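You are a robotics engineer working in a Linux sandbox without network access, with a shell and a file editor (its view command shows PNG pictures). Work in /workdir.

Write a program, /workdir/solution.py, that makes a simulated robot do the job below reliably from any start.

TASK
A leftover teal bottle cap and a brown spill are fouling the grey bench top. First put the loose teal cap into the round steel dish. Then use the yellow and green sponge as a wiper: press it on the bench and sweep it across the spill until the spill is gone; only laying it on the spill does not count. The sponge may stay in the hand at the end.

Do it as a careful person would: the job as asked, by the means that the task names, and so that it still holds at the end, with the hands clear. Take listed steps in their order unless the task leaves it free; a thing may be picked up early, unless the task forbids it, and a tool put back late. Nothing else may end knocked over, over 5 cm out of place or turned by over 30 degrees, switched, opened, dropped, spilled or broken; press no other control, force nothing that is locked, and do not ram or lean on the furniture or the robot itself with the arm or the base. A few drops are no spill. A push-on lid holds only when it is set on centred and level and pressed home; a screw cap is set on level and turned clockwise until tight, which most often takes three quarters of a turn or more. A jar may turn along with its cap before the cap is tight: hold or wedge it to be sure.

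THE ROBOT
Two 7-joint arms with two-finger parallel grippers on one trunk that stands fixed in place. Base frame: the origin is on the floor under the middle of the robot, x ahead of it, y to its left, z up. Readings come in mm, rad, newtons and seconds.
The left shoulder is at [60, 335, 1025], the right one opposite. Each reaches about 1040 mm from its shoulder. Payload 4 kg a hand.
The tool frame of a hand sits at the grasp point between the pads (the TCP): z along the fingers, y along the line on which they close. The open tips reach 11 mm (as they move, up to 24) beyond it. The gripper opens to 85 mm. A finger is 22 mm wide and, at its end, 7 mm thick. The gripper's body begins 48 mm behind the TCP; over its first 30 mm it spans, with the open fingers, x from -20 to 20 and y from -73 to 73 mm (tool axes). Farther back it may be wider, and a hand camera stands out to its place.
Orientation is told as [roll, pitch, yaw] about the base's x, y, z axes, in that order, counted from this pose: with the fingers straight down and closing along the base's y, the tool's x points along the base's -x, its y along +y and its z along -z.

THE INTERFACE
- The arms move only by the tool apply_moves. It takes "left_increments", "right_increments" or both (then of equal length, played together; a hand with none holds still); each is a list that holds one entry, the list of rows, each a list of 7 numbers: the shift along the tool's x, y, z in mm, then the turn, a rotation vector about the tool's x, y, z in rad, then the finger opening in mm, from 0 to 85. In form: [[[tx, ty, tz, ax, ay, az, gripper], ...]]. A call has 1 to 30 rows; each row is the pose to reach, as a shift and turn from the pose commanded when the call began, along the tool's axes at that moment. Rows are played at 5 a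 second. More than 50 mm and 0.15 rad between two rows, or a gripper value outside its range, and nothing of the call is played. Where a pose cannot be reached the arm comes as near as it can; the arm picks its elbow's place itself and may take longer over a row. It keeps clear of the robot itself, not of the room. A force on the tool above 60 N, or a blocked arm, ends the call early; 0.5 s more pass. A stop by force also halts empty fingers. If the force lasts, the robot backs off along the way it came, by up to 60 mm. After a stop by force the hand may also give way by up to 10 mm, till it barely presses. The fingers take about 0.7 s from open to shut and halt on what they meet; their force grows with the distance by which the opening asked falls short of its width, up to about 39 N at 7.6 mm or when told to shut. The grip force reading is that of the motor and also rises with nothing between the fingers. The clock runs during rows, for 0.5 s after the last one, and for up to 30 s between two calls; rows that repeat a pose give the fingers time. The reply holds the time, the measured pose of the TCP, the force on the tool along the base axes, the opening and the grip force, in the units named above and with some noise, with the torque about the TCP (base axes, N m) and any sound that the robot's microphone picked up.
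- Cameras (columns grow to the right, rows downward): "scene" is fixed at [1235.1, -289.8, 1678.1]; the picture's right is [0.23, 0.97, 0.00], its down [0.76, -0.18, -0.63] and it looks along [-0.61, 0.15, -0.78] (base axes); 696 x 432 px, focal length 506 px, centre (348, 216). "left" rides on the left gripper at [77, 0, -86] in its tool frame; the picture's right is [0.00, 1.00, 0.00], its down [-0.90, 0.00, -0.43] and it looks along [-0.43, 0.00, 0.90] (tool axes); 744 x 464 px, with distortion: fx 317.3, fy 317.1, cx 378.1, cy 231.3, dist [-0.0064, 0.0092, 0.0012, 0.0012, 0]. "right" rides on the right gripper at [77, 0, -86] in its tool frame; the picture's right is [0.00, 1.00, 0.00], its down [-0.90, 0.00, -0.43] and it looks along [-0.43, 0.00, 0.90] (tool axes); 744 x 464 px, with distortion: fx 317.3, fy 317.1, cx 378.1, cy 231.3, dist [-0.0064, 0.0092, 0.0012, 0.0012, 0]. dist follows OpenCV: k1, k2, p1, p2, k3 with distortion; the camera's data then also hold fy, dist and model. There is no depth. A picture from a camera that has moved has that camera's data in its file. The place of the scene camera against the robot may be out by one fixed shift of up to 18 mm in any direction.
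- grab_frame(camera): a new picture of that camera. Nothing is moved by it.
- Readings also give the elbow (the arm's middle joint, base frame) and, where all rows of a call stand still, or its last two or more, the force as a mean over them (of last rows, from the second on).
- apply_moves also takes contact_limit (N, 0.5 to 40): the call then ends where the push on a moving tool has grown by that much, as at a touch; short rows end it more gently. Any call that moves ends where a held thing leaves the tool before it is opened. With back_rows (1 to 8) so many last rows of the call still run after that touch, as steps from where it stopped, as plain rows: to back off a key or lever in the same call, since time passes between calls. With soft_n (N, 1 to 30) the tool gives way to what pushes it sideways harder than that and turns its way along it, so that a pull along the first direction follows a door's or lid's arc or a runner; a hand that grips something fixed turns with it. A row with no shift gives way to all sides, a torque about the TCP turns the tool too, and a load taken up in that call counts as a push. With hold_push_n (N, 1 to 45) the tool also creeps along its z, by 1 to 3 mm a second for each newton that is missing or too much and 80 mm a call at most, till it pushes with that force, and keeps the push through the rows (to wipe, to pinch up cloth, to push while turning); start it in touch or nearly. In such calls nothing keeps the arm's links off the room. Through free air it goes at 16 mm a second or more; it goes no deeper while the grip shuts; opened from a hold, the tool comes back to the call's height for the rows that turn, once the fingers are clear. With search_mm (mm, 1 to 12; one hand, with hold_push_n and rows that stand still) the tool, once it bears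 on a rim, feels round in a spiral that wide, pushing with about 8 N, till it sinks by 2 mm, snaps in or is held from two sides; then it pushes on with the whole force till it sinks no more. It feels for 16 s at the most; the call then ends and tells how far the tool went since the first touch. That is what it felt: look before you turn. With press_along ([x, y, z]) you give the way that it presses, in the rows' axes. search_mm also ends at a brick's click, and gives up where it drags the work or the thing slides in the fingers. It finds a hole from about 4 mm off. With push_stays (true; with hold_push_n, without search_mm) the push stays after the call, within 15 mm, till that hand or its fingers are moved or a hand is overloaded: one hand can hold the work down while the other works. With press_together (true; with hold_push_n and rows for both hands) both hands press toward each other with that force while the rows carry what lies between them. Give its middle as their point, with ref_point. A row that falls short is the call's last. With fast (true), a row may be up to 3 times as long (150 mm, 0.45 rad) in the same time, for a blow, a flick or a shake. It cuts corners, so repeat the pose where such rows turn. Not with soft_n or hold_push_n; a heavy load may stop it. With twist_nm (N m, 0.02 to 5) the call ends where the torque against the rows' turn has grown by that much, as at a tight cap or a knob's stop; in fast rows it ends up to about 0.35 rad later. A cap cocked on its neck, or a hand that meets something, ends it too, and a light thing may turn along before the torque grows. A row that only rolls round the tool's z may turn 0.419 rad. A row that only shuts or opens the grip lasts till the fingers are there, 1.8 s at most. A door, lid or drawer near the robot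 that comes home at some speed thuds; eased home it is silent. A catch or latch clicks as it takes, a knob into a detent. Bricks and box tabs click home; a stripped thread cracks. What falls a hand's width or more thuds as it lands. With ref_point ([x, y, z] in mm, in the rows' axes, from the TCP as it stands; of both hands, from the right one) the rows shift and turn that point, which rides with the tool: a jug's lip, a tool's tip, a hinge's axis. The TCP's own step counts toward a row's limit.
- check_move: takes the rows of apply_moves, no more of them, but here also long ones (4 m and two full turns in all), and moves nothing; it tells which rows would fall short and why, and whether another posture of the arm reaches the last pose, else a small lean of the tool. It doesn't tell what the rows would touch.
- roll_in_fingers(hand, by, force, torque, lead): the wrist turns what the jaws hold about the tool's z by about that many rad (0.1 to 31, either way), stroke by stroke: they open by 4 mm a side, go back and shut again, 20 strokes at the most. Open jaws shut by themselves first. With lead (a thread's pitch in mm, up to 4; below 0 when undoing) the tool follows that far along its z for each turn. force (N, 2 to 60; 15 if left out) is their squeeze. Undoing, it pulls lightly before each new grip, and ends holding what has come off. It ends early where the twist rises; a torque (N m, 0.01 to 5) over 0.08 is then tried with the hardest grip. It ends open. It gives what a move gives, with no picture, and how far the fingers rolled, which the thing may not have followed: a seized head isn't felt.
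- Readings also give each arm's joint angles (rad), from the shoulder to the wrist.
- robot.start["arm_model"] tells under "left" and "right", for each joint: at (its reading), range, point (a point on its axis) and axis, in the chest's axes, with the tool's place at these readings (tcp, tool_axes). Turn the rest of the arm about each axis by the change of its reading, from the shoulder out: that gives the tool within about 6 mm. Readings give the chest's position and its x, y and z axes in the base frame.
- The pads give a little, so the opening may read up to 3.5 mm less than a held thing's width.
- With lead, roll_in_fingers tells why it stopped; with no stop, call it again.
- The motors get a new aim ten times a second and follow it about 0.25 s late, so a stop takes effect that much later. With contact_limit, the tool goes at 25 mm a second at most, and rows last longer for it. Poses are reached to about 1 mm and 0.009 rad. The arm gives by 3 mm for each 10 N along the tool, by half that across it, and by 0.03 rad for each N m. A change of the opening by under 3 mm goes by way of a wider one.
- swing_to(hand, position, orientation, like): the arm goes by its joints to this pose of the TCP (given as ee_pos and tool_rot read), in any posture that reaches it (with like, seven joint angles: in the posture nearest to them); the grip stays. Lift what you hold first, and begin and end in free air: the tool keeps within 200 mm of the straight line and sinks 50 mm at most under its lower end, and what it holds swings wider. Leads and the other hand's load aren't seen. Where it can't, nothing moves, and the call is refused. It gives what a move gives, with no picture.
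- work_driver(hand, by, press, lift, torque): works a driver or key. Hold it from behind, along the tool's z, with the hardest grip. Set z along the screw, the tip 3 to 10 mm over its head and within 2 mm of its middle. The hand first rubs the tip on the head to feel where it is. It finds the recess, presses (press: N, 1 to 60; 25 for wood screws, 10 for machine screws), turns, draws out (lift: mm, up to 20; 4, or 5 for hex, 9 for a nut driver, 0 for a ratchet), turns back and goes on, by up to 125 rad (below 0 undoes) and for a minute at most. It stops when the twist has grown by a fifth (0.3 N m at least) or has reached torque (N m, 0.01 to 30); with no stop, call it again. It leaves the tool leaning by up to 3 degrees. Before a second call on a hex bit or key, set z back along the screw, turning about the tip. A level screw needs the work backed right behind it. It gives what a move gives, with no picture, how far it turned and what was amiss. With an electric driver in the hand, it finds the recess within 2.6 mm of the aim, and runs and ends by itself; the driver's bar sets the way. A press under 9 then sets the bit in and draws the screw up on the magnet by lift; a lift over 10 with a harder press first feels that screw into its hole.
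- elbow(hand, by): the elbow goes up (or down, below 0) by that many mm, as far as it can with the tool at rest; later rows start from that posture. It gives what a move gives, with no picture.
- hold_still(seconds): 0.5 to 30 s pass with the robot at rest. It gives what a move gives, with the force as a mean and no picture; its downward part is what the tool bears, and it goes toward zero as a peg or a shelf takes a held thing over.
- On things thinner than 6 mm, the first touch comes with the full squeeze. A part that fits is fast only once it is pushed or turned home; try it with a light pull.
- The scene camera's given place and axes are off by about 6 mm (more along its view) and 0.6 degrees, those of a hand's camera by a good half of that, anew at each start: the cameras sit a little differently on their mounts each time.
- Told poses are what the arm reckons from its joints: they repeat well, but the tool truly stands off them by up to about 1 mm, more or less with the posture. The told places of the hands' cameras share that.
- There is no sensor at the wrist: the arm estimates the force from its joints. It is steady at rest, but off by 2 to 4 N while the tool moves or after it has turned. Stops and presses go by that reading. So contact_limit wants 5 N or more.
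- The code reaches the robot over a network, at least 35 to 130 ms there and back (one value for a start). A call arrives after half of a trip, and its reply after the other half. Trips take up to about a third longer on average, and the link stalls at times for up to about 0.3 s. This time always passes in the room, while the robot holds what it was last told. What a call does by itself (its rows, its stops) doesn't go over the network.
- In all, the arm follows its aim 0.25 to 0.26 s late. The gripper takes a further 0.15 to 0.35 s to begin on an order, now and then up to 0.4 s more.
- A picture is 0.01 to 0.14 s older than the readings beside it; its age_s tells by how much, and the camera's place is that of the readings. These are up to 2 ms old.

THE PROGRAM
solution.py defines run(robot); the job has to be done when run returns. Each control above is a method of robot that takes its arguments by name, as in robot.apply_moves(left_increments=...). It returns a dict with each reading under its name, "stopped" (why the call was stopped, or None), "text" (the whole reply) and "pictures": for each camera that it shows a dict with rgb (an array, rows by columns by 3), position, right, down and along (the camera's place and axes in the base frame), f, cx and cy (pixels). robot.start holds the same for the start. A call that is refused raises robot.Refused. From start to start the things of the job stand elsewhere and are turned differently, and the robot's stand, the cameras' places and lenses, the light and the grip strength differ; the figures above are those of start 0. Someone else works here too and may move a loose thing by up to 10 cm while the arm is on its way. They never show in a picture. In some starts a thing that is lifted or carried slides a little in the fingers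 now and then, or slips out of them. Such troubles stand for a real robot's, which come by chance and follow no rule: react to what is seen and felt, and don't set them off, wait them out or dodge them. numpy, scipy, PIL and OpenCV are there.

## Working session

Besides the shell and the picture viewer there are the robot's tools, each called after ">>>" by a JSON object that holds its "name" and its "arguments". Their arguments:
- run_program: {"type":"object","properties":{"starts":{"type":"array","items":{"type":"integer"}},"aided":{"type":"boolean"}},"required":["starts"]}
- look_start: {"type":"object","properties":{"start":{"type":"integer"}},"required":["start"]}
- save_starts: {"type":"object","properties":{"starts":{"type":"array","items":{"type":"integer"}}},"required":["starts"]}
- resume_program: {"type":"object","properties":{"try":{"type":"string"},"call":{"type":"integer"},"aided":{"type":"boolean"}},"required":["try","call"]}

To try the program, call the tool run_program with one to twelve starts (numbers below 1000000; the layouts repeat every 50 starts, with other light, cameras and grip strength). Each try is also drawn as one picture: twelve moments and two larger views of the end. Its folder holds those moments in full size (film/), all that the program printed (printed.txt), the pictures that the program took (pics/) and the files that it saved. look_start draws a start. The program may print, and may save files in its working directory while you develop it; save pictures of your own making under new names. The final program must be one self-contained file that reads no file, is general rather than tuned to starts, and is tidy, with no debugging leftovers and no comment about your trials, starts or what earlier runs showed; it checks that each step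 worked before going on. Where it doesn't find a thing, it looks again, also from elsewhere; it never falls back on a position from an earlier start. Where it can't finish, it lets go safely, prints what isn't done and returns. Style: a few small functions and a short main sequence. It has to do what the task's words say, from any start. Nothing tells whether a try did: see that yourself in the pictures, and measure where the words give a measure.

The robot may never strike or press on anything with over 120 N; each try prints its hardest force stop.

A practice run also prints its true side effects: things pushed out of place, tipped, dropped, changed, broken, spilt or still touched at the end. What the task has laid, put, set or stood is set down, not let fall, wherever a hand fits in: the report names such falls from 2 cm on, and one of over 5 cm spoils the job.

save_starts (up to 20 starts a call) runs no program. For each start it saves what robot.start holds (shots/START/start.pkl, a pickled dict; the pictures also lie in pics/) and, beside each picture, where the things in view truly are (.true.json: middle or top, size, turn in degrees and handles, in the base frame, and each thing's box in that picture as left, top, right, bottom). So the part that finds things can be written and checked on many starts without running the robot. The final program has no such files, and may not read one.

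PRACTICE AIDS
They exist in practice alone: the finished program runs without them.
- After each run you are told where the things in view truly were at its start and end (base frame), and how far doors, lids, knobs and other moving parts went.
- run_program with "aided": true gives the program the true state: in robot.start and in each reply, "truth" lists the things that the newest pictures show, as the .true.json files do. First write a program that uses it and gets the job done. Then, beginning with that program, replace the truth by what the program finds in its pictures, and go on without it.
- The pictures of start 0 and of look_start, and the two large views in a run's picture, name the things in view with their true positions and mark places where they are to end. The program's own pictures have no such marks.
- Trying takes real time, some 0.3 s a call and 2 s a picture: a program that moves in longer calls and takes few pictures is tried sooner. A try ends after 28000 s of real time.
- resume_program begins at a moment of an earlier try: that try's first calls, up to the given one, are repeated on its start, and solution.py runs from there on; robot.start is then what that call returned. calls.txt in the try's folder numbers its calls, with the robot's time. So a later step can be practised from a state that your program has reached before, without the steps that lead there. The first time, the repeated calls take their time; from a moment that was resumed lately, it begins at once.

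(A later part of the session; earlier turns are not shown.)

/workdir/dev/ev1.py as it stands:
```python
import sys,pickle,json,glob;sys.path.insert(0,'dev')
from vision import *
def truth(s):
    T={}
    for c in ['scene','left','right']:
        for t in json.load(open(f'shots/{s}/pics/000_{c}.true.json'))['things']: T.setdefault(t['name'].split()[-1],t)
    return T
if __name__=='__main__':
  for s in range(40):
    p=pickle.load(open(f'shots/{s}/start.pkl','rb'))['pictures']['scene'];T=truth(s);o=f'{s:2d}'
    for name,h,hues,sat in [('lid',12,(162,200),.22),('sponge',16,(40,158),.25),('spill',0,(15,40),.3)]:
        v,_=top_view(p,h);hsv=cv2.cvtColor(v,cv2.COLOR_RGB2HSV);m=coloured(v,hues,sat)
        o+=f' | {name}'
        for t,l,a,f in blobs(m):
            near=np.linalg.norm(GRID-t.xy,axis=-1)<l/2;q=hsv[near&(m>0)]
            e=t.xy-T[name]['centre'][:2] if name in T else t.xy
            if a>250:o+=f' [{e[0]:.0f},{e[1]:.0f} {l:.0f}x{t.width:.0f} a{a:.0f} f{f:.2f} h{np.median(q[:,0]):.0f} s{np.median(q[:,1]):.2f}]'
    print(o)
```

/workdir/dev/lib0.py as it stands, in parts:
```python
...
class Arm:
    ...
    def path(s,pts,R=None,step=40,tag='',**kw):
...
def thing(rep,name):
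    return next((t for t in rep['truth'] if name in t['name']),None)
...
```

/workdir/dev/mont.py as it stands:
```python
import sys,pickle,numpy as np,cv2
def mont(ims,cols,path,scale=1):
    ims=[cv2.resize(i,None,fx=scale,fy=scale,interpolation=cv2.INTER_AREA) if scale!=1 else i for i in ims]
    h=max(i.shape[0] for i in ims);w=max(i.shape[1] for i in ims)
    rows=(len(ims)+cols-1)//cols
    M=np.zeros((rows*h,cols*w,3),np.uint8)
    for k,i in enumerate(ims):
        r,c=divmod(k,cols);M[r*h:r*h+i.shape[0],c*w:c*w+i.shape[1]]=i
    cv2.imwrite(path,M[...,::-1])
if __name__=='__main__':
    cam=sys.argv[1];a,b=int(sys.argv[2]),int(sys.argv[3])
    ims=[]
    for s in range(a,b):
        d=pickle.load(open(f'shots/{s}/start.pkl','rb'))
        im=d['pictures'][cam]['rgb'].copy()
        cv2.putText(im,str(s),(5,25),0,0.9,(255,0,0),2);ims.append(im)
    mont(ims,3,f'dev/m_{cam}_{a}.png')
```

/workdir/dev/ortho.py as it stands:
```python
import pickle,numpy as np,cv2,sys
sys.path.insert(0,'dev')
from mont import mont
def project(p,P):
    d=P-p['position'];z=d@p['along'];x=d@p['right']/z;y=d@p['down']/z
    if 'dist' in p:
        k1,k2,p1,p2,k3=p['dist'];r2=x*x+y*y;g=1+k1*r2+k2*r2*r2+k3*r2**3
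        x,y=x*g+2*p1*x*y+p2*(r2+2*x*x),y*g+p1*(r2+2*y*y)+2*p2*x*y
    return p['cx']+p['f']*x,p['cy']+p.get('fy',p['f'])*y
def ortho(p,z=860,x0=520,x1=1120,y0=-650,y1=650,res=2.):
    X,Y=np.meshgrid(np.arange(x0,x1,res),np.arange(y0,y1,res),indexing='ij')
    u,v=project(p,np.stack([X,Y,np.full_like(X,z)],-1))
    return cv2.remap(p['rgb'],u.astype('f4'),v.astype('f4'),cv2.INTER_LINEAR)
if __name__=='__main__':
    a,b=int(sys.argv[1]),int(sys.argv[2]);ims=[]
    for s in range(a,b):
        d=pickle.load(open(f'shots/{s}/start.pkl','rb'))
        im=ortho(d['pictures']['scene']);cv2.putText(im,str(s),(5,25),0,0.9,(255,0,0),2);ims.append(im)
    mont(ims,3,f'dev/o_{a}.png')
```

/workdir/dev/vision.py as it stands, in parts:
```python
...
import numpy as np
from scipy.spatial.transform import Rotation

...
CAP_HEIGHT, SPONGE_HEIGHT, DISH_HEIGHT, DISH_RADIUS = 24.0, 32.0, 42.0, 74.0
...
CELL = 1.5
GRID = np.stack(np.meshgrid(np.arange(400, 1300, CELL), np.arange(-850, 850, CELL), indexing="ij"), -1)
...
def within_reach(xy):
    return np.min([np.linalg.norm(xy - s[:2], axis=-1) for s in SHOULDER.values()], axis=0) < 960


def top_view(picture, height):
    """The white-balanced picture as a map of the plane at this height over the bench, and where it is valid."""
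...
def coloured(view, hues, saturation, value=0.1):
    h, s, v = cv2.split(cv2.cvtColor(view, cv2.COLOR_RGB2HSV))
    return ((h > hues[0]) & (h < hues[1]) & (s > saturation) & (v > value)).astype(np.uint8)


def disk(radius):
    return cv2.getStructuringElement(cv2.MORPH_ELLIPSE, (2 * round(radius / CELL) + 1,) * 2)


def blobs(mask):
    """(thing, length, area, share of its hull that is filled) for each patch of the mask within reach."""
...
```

View /workdir/dev/t.png

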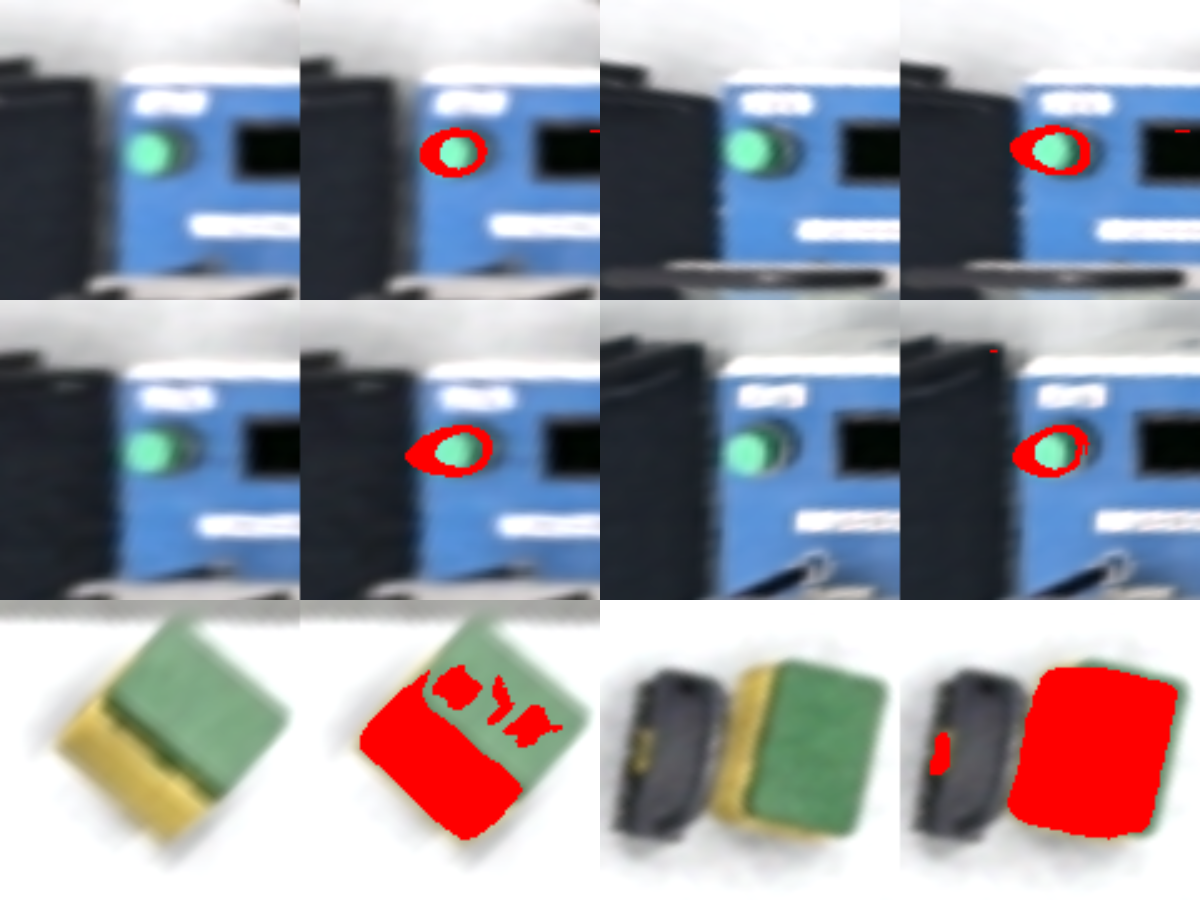

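```bash
cd /workdir; cat >> dev/vision.py <<'E'


def find_cap(picture):
    view, _ = top_view(picture, CAP_HEIGHT / 2)
    blue = cv2.morphologyEx(coloured(view, (205, 240), 0.4, 0.3), cv2.MORPH_OPEN, disk(3))
    teal = coloured(view, (168, 198), 0.16) & ~cv2.dilate(blue, disk(20))
    found = [(area * fill, thing) for thing, length, area, fill in blobs(teal)
             if 20 < thing.width < 55 and 32 < length < 85 and fill > 0.75]
    return max(found, key=lambda f: f[0])[1] if found else None


def find_sponge(picture):
    view, _ = top_view(picture, SPONGE_HEIGHT / 2)
    found = [(area * fill, thing) for thing, length, area, fill in blobs(coloured(view, (40, 158), 0.17))
             if 25 < thing.width < 120 and 70 < length < 160 and fill > 0.7]
    return max(found, key=lambda f: f[0])[1] if found else None


def find_spill(picture):
    view, _ = top_view(picture, 0)
    found = [(area, thing) for thing, _, area, _ in blobs(coloured(view, (23, 38), 0.25, 0.3)) if area > 1000]
    return max(found, key=lambda f: f[0])[1] if found else None


def slopes(view, valid):
    """Brightness gradient of a map, per mm, as complex numbers."""
    grey = cv2.GaussianBlur(view.mean(2), (0, 0), 1.0)
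    slope = (cv2.Sobel(grey, -1, 0, 1) + 1j * cv2.Sobel(grey, -1, 1, 0)) / (8 * CELL)
    return slope * cv2.erode(valid.astype(np.uint8), disk(6))


def dish_score(picture):
    view, valid = top_view(picture, DISH_HEIGHT)
    slope = slopes(view, valid)
    edges = slope ** 2 / (abs(slope) ** 2 + 0.015 ** 2)
    steps = np.arange(-60, 61) * CELL
    offset = steps[:, None] + 1j * steps
    ring = np.exp(-((abs(offset) - DISH_RADIUS) / 2.0) ** 2)
    rim = ring / ring.sum() * np.exp(-2j * np.angle(offset))
    score = fftconvolve(edges, rim, "same").real
    inside = cv2.blur(view.mean(2), (50, 50))
    return score, inside
E
sed -i 's/^from scipy.spatial.transform import Rotation/from scipy.signal import fftconvolve\nfrom scipy.spatial.transform import Rotation/' dev/vision.py
cat > dev/ev2.py <<'E'
import sys,pickle,json,glob;sys.path.insert(0,'dev')
from vision import *
from ev1 import truth
def load(f):
    p={k:(np.array(v) if isinstance(v,list) else v) for k,v in json.load(open(f[:-4]+'.json')).items()};p['rgb']=cv2.imread(f)[...,::-1].copy();return p
def rep(p,T):
    o=''
    for n,fn in [('lid',find_cap),('sponge',find_sponge),('spill',find_spill)]:
        t=fn(p);o+=f' {n} '+('None' if t is None else f"{np.round(t.xy-(T[n]['centre'][:2] if n in T else 0)).astype(int)} w{t.width:.0f} a{np.degrees(t.heading)%180:.0f}")
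    sc,ins=dish_score(p);sc=sc*within_reach(GRID)
    for k in range(2):
        i=np.unravel_index(sc.argmax(),sc.shape);o+=f" | {np.round(GRID[i]-T['dish']['centre'][:2]).astype(int)} {sc[i]:.2f} in{ins[i]:.2f}"
        sc[np.linalg.norm(GRID-GRID[i],axis=-1)<(15 if k==0 and 0 else 60)]=0
    return o
if __name__=='__main__':
  for s in range(40):
    print(s,rep(pickle.load(open(f'shots/{s}/start.pkl','rb'))['pictures']['scene'],truth(s)))
  for f in sorted(glob.glob('runs/003*/pics/*.png')): print(f[-13:],rep(load(f),truth(0)))
E
time python3 dev/ev2.py
```

```text
0  lid [-18  14] w40 a135 sponge [-21  13] w80 a0 spill [733 -39] w60 a90 | [-15   4] 0.69 in1.24 | [-138  418] 0.27 in0.65
1  lid [ 6 -8] w36 a90 sponge [ 5 -6] w65 a96 spill [757 -61] w59 a102 | [12 35] 0.59 in0.58 | [153 -96] 0.29 in0.60
2  lid [-16  11] w40 a153 sponge [-21  13] w73 a169 spill [733   9] w62 a90 | [-19   6] 0.72 in1.02 | [40 19] 0.42 in0.89
3  lid [ 3 -7] w39 a132 sponge [  9 -12] w99 a138 spill [706  41] w57 a90 | [-1 -4] 0.64 in0.62 | [ 52 -34] 0.53 in0.62
4  lid [-4  0] w39 a0 sponge [-7  4] w74 a8 spill [796 -52] w60 a90 | [-4 -1] 0.73 in1.20 | [-174  272] 0.37 in0.22
5  lid [ 7 -9] w40 a90 sponge [ 1 -2] w69 a59 spill [806 -15] w62 a102 | [14 30] 0.56 in0.57 | [ -3 -29] 0.48 in0.55
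6  lid [0 1] w40 a135 sponge [-1  3] w71 a128 spill [801  -2] w58 a90 | [ 3 -6] 0.78 in1.31 | [-206  132] 0.38 in0.24
7  lid [-31  10] w40 a166 sponge [-30  14] w82 a126 spill [719  57] w60 a90 | [-28   3] 0.76 in1.01 | [30 16] 0.42 in0.88
8  lid [-13 -16] w39 a72 sponge [-18 -11] w71 a49 spill [788 -71] w58 a90 | [ 6 28] 0.62 in0.58 | [-18 -28] 0.52 in0.58
9  lid [-13  23] w41 a111 sponge [-17  29] w105 a49 spill [737  17] w63 a90 | [14 -8] 0.62 in0.81 | [ 204 1123] 0.41 in0.60
10  lid [-16   5] w41 a117 sponge [-13   3] w90 a168 spill [685  52] w58 a90 | [-18  -2] 0.73 in1.59 | [121 560] 0.35 in0.51
11  lid [ -7 -14] w39 a135 sponge [ -8 -17] w68 a130 spill [745 -14] w60 a90 | [ -6 -16] 0.79 in1.18 | [ 15 554] 0.24 in0.50
12  lid [-4  4] w39 a0 sponge [-6  4] w80 a117 spill [747 -48] w60 a90 | [1 0] 0.73 in1.27 | [-221  380] 0.28 in0.22
13  lid [-4 12] w41 a104 sponge [-7 15] w92 a37 spill [747  59] w60 a90 | [-10   4] 0.73 in1.13 | [-230   24] 0.36 in0.20
14  lid [3 5] w40 a140 sponge [2 6] w92 a67 spill [753   3] w60 a90 | [ 0 -4] 0.76 in0.98 | [60 12] 0.24 in0.86
15  lid [  6 -16] w42 a45 sponge [  6 -12] w77 a99 spill [757  31] w60 a90 | [  5 -23] 0.75 in1.25 | [-133  229] 0.37 in0.23
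16  lid [-15   8] w40 a143 sponge [-20   8] w70 a149 spill [734 -46] w62 a90 | [-22  -6] 0.72 in1.04 | [38  4] 0.59 in0.93
17  lid [-19   5] w40 a135 sponge [-16   7] w79 a153 spill [730   3] w62 a90 | [-22  -4] 0.78 in1.46 | [-84 750] 0.22 in1.02
18  lid [-16   3] w39 a27 sponge [-23   5] w85 a49 spill [732 -50] w54 a99 | [14 30] 0.68 in0.61 | [-30 -12] 0.30 in0.60
19  lid [-8 -1] w39 a45 sponge [-10   6] w68 a172 spill [741 -53] w58 a90 | [18 36] 0.67 in0.66 | [ 301 -108] 0.23 in0.49
20  lid [-16  17] w41 a117 sponge [-20  24] w91 a52 spill [684  64] w62 a90 | [-16   8] 0.73 in1.06 | [202 883] 0.25 in0.46
21  lid [-7 24] w40 a126 sponge [-9 27] w97 a26 spill [745  19] w60 a90 | [-2  9] 0.75 in1.22 | [-195  273] 0.24 in0.57
22  lid [-16  20] w38 a90 sponge [-20  25] w94 a174 spill [735 -35] w57 a90 | [-15  10] 0.71 in1.43 | [-390  134] 0.30 in0.35
23  lid [-14 -11] w38 a63 sponge [-12  -9] w76 a106 spill [685  33] w63 a80 | [-1 28] 0.63 in0.57 | [-25 -28] 0.49 in0.55
24  lid [-9 -7] w39 a45 sponge [-11  -2] w78 a110 spill [689  40] w62 a90 | [-12 -17] 0.64 in0.74 | [-215  404] 0.35 in0.20
25  lid [ 8 -3] w40 a0 sponge [ 4 -2] w76 a35 spill [808  44] w59 a85 | [  9 -10] 0.74 in0.96 | [-152  306] 0.33 in0.21
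26  lid [-18   4] w40 a131 sponge [-17   4] w77 a147 spill [683  51] w62 a90 | [-19  -4] 0.76 in1.37 | [ 28 622] 0.24 in0.52
27  lid [-1 -3] w39 a0 sponge [0 0] w76 a7 spill [750  -4] w58 a90 | [ 0 -4] 0.73 in0.93 | [-22 798] 0.30 in0.99
28  lid [-7 -5] w40 a58 sponge [-8  0] w89 a130 spill [743 -59] w58 a90 | [-13 -20] 0.46 in0.57 | [ 5 51] 0.41 in0.63
29  lid [-7  9] w39 a135 sponge [-7 10] w75 a153 spill [744 -42] w60 a90 | [-5  6] 0.75 in1.22 | [-203  262] 0.22 in0.15
30  lid [ 8 -7] w39 a0 sponge [  7 -10] w88 a90 spill [811 -57] w57 a90 | [16 -2] 0.66 in0.66 | [66 32] 0.33 in0.61
31  lid [13 10] w39 a84 sponge [14 13] w104 a77 spill [812   8] w58 a90 | [5 0] 0.78 in1.45 | [ 77 977] 0.40 in0.77
32  lid [ -9 -12] w40 a56 sponge [-20  -7] w98 a135 spill [791 -17] w60 a90 | [19 32] 0.63 in0.62 | [ -5 -23] 0.53 in0.59
33  lid [-19  17] w39 a135 sponge [-21  21] w84 a82 spill [732  66] w58 a90 | [-18  13] 0.76 in1.13 | [-198  163] 0.26 in0.16
34  lid [-14 -32] w39 a90 sponge [-14 -24] w76 a167 spill [736 -38] w60 a90 | [-7 -2] 0.58 in0.55 | [ 230 -314] 0.36 in0.17
35  lid [-13   2] w39 a90 sponge [-11   2] w67 a87 spill [738  50] w59 a105 | [-8 54] 0.56 in0.58 | [ 219 -162] 0.32 in0.19
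36  lid [-15  -3] w39 a135 sponge [-16  -1] w91 a67 spill [736  -5] w60 a90 | [-12  -8] 0.78 in1.35 | [ 10 774] 0.23 in0.60
37  lid [ 1 24] w40 a85 sponge [ 2 28] w98 a6 spill [751  70] w60 a90 | [ 0 12] 0.76 in1.24 | [198 338] 0.28 in0.57
38  lid [ 2 -3] w41 a135 sponge [2 0] w77 a27 spill [752  -6] w58 a90 | [ 6 31] 0.61 in0.60 | [ 307 -326] 0.29 in0.17
39  lid [-5 24] w40 a135 sponge [-5 32] w87 a90 spill [744  71] w60 a90 | [24  7] 0.64 in0.57 | [ 23 488] 0.31 in0.61
/000_left.png  lid [10 -8] w40 a162 sponge [ 9 -7] w78 a0 spill None | [-176  425] 0.43 in0.58 | [-102  940] 0.30 in0.85
000_right.png  lid None sponge [-27   8] w45 a40 spill [747 -53] w57 a90 | [-6  0] 0.35 in0.81 | [-180  538] 0.33 in1.28
000_scene.png  lid [-18  14] w40 a135 sponge [-21  13] w80 a0 spill [733 -39] w60 a90 | [-15   4] 0.69 in1.24 | [-138  418] 0.27 in0.65
004_right.png  lid [ 0 -1] w38 a0 sponge [ 3 -2] w66 a0 spill [752 -50] w57 a90 | [ -9 197] 0.26 in1.01 | [-126  323] 0.26 in1.02
006_right.png  lid [ 1 -1] w38 a45 sponge [ 9 -5] w60 a6 spill [751 -46] w65 a45 | [-108  570] 0.25 in0.97 | [138 368] 0.24 in0.92
012_right.png  lid [ 0 -1] w40 a94 sponge None spill None | [-58 414] 0.17 in0.13 | [ 76 366] 0.12 in0.67
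016_right.png  lid None sponge None spill None | [-2 -1] 0.39 in0.64 | [118 116] 0.25 in1.19
017_scene.png  lid [ -32 -445] w40 a0 sponge [-21  13] w80 a0 spill [733 -39] w60 a90 | [-15   4] 0.57 in0.70 | [-138  418] 0.27 in0.67
023_right.png  lid [  15 -441] w38 a135 sponge None spill None | [-16   0] 0.48 in0.78 | [  16 -144] 0.31 in0.99
025_scene.png  lid [  -8 -438] w34 a90 sponge [-21  13] w80 a0 spill [733 -39] w60 a90 | [-14   5] 0.70 in1.12 | [-138  418] 0.27 in0.66
/029_left.png  lid None sponge [-1  3] w69 a0 spill [748 -50] w60 a90 | [-144  347] 0.26 in1.00 | [-148  416] 0.23 in0.69
/034_left.png  lid None sponge [4 2] w68 a0 spill [747 -51] w62 a90 | [-141  354] 0.18 in0.88 | [-172  449] 0.14 in0.23
/037_left.png  lid None sponge [31  3] w67 a95 spill [747 -51] w62 a90 | [-138  354] 0.21 in0.98 | [-130  574] 0.16 in0.93
/039_left.png  lid None sponge [105 -32] w87 a144 spill [748 -47] w60 a90 | [112 468] 0.18 in0.68 | [-108  322] 0.17 in0.96
/043_left.png  lid None sponge [  39 -146] w71 a147 spill None | [-124  221] 0.14 in1.02 | [-198  352] 0.12 in0.02
044_scene.png  lid [  -8 -438] w34 a90 sponge [  13 -140] w59 a126 spill None | [-14   5] 0.70 in1.12 | [-255  353] 0.24 in0.23
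/046_left.png  lid None sponge [ 92 -50] w73 a134 spill None | [-138  462] 0.14 in0.01 | [-86 324] 0.13 in0.91
047_scene.png  lid [  -8 -438] w34 a90 sponge [ 69 -35] w56 a172 spill None | [-15   4] 0.70 in1.13 | [-171  496] 0.26 in0.24
/049_left.png  lid None sponge [  45 -132] w72 a153 spill None | [-124  208] 0.16 in1.01 | [-200  347] 0.13 in0.02
050_scene.png  lid [  -8 -438] w34 a90 sponge [  14 -123] w72 a141 spill None | [-14   5] 0.70 in1.12 | [-108  354] 0.24 in0.68
/052_left.png  lid None sponge [ -28 -140] w88 a148 spill None | [-134  386] 0.15 in0.88 | [-288  196] 0.15 in0.66
053_scene.png  lid [  -8 -438] w34 a90 sponge [ -95 -110] w55 a139 spill None | [-14   5] 0.70 in1.12 | [-280  280] 0.27 in0.17
real	0m55.049s
user	0m47.125s
sys	0m10.398s
```

```bash
cd /workdir; python3 - <<'E'
import sys,pickle;sys.path.insert(0,'dev')
from vision import *
from ev2 import load,truth
from mont import mont
from ortho import project
ims=[]
a=np.linspace(0,2*np.pi,40)
for f in ['016_right','023_right']:
    p=load(f'runs/003_start0/pics/{f}.png');im=cv2.resize(p['rgb'],None,fx=2.2,fy=2.2,interpolation=cv2.INTER_CUBIC)
    for r,z,c in [(74,902,(255,0,0)),(65,860,(0,255,0))]:
        u,v=project(p,np.stack([823+r*np.cos(a),-390+r*np.sin(a),z+0*a],-1))
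        for x,y in zip(u,v): cv2.circle(im,(int(2.2*x+.6),int(2.2*y+.6)),2,c,-1)
    ims.append(im[250:1020,450:1220])
for s in [28,35,16,32]:
    p=pickle.load(open(f'shots/{s}/start.pkl','rb'))['pictures']['scene'];c=truth(s)['dish']['centre']
    v,_=top_view(p,42);i,j=int((c[0]-400)/CELL),int((c[1]+850)/CELL)
    ims.append(cv2.resize(np.clip(v[i-90:i+90,j-90:j+90]*200,0,255).astype('u1'),(385,385)))
M=np.vstack([np.hstack(ims[:2]),np.hstack(ims[2:])]);cv2.imwrite('dev/t.png',M[...,::-1])
E
```

```text
(no output)
```

View /workdir/dev/t.png

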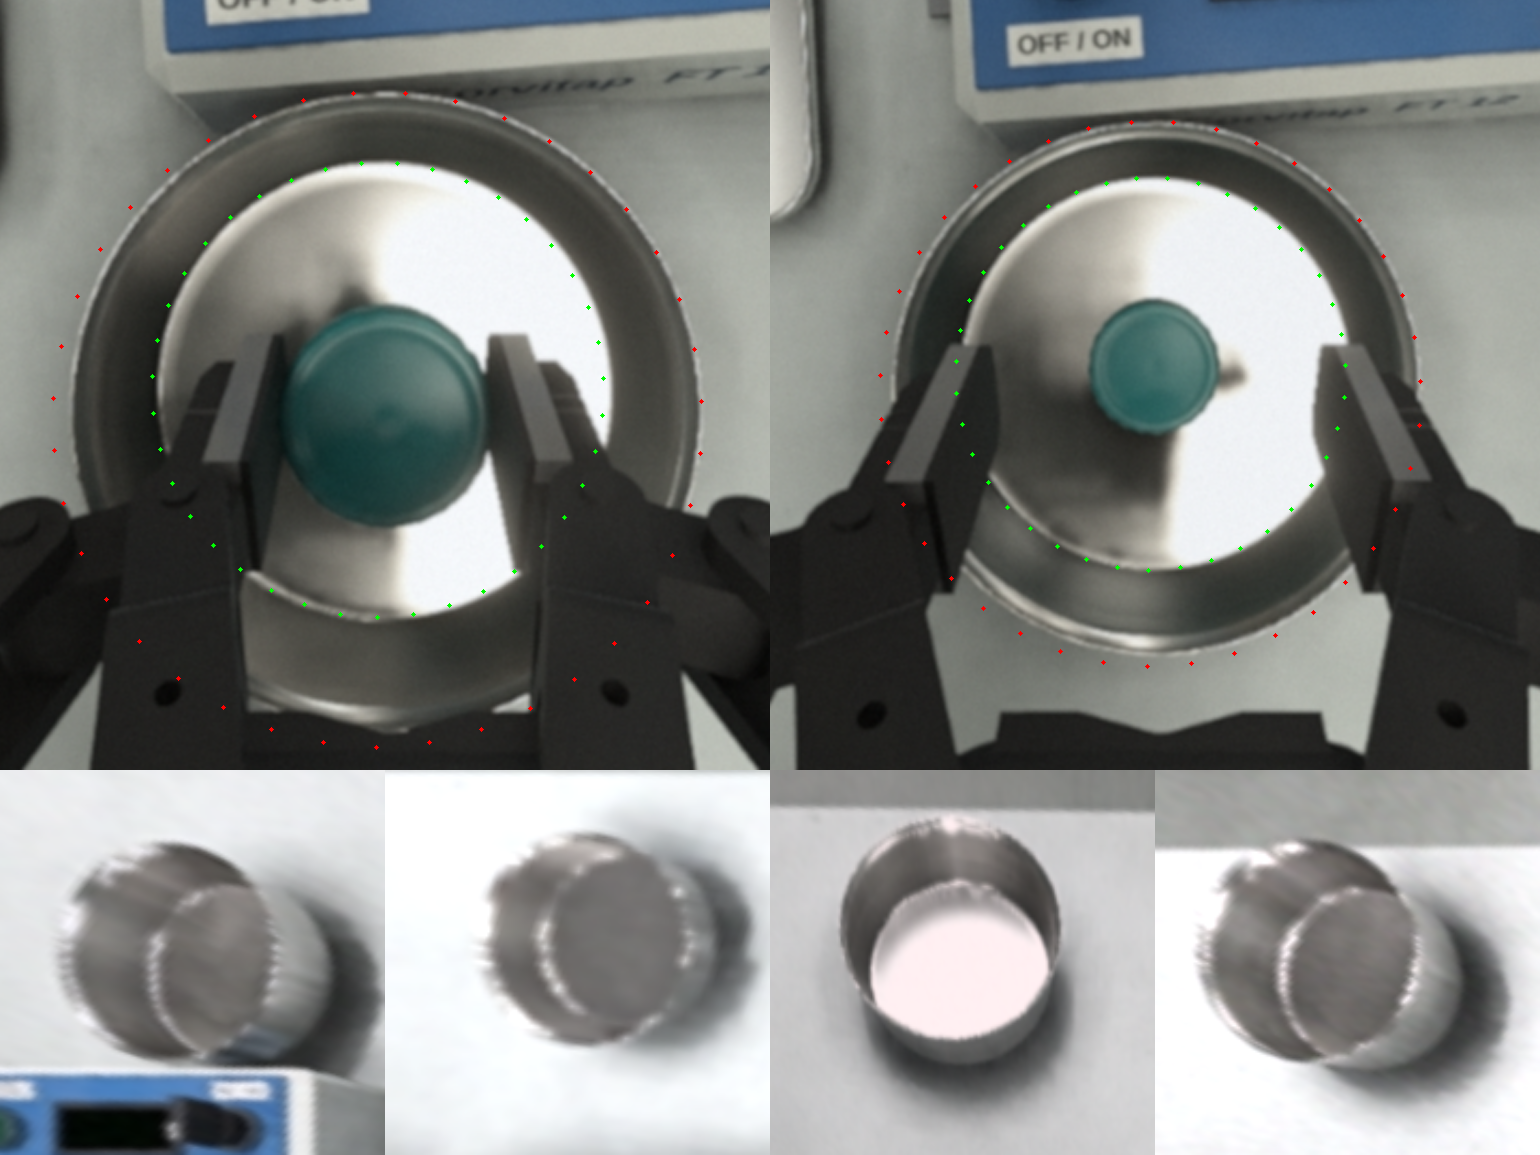

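```bash
cd /workdir; python3 - <<'E'
s=open('dev/vision.py').read()
s=s[:s.index('def dish_score')]+'''def circle_map(picture, radius, height):
    """For each map cell, how much of a level circle around it shows as an edge."""
    slope = slopes(*top_view(picture, height))
    edges = slope ** 2 / (abs(slope) ** 2 + 0.015 ** 2)
    steps = np.arange(-60, 61) * CELL
    offset = steps[:, None] + 1j * steps
    ring = np.exp(-((abs(offset) - radius) / 2.0) ** 2)
    return fftconvolve(edges, ring / ring.sum() * np.exp(-2j * np.angle(offset)), "same").real


def dish_score(picture):
    a, b = circle_map(picture, 72, 42), circle_map(picture, 66, 2)
    return np.sqrt(a.clip(0) * b.clip(0)), a


def clearance(picture):
    """For each map cell, the distance to the nearest spot that is not bare bench."""
    view, valid = top_view(picture, 0)
    plain = (abs(slopes(view, valid)) < 0.012) & (view.min(2) > 0.5) & (np.ptp(view, axis=2) < 0.15)
    plain = cv2.morphologyEx(plain.astype(np.uint8), cv2.MORPH_OPEN, disk(4))
    _, labels = cv2.connectedComponents(plain)
    bench = np.bincount(labels[(plain > 0) & within_reach(GRID) & (GRID[...,0]>600)]).argmax()
    return cv2.distanceTransform(np.pad(labels == bench, 1).astype(np.uint8), cv2.DIST_L2, 5)[1:-1, 1:-1] * CELL
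'''
open('dev/vision.py','w').write(s)
E
cat > dev/ev3.py <<'E'
import sys,pickle,json,glob;sys.path.insert(0,'dev')
from vision import *
from ev2 import truth,load
from mont import mont
def rep(p,T):
    o='';sc,ins=dish_score(p);sc=sc*within_reach(GRID)
    for k in range(2):
        i=np.unravel_index(sc.argmax(),sc.shape);o+=f" | {np.round(GRID[i]-T['dish']['centre'][:2]).astype(int)} {sc[i]:.2f}"
        sc[np.linalg.norm(GRID-GRID[i],axis=-1)<30]=0
    return o
ims=[]
for s in range(40):
    p=pickle.load(open(f'shots/{s}/start.pkl','rb'))['pictures']['scene']
    print(s,rep(p,truth(s)),end='\n' if s%2 else '   ')
    c=clearance(p);v=np.clip(top_view(p,0)[0]*200,0,255).astype('u1');v[c>0,2]=255;v[c>75,1]=255;v[c>75,0]=0;ims.append(v[:420,100:-100])
mont(ims,5,'dev/t.png',.38)
for f in sorted(glob.glob('runs/003*/pics/*right.png')+glob.glob('runs/003*/pics/0[012]*left.png')): print(f[-13:],rep(load(f),truth(0)))
E
python3 dev/ev3.py
```

```text
0  | [-16   4] 0.67 | [ 8 22] 0.27   1  | [  2 -10] 0.41 | [21 14] 0.33
2  | [-31   2] 0.57 | [-4 19] 0.40   3  | [-1 -7] 0.47 | [29 -7] 0.30
4  | [-12  -7] 0.61 | [ 8 20] 0.44   5  | [  0 -40] 0.35 | [10  1] 0.30
6  | [ 0 -6] 0.79 | [30 -4] 0.43   7  | [-25  -2] 0.48 | [-1 16] 0.34
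8  | [-18 -28] 0.41 | [ 0 -2] 0.34   9  | [-20   8] 0.55 | [12 -5] 0.44
10  | [-18   0] 0.83 | [  6 -18] 0.40   11  | [-10 -16] 0.66 | [21 -5] 0.49
12  | [-5 -4] 0.66 | [13 20] 0.45   13  | [-10   6] 0.80 | [20  3] 0.45
14  | [-2 -7] 0.59 | [28  4] 0.44   15  | [ -2 -28] 0.65 | [26 -8] 0.46
16  | [-35 -12] 0.53 | [-4  6] 0.36   17  | [-28  -4] 0.71 | [4 1] 0.48
18  | [-24  -7] 0.44 | [4 6] 0.35   19  | [-8  1] 0.45 | [13 24] 0.34
20  | [-19  10] 0.71 | [11 13] 0.46   21  | [-8 10] 0.71 | [22  9] 0.50
22  | [-14  12] 0.82 | [  0 -16] 0.30   23  | [-18 -32] 0.36 | [-8 -2] 0.34
24  | [-18 -29] 0.50 | [1 4] 0.41   25  | [  8 -14] 0.62 | [26 10] 0.46
26  | [-22  -4] 0.74 | [8 0] 0.45   27  | [-2 -6] 0.60 | [21 15] 0.43
28  | [-7 -8] 0.33 | [ -6 -38] 0.21   29  | [-10   6] 0.70 | [20 14] 0.48
30  | [17  0] 0.55 | [46 16] 0.35   31  | [5 2] 0.71 | [ 23 -22] 0.34
32  | [-17 -36] 0.38 | [ 2 -8] 0.32   33  | [-22  13] 0.72 | [ 5 26] 0.45
34  | [-24 -59] 0.35 | [  2 -24] 0.30   35  | [-16  14] 0.40 | [118 694] 0.25
36  | [-22 -13] 0.68 | [12 -2] 0.49   37  | [-2 14] 0.68 | [ 15 -11] 0.32
38  | [  6 -20] 0.37 | [13 12] 0.32   39  | [-22  19] 0.45 | [14  4] 0.33
/000_left.png  | [-156  424] 0.26 | [-320  389] 0.21
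000_right.png  | [-6  4] 0.34 | [-12  34] 0.24
004_right.png  | [-14 196] 0.25 | [106 215] 0.22
006_right.png  | [-88 347] 0.19 | [117 236] 0.18
012_right.png  | [-54 419] 0.14 | [-69 383] 0.11
016_right.png  | [ 0 -2] 0.57 | [117 158] 0.26
023_right.png  | [ 0 -2] 0.64 | [117 160] 0.30
/029_left.png  | [-152  478] 0.17 | [-152  424] 0.17
```

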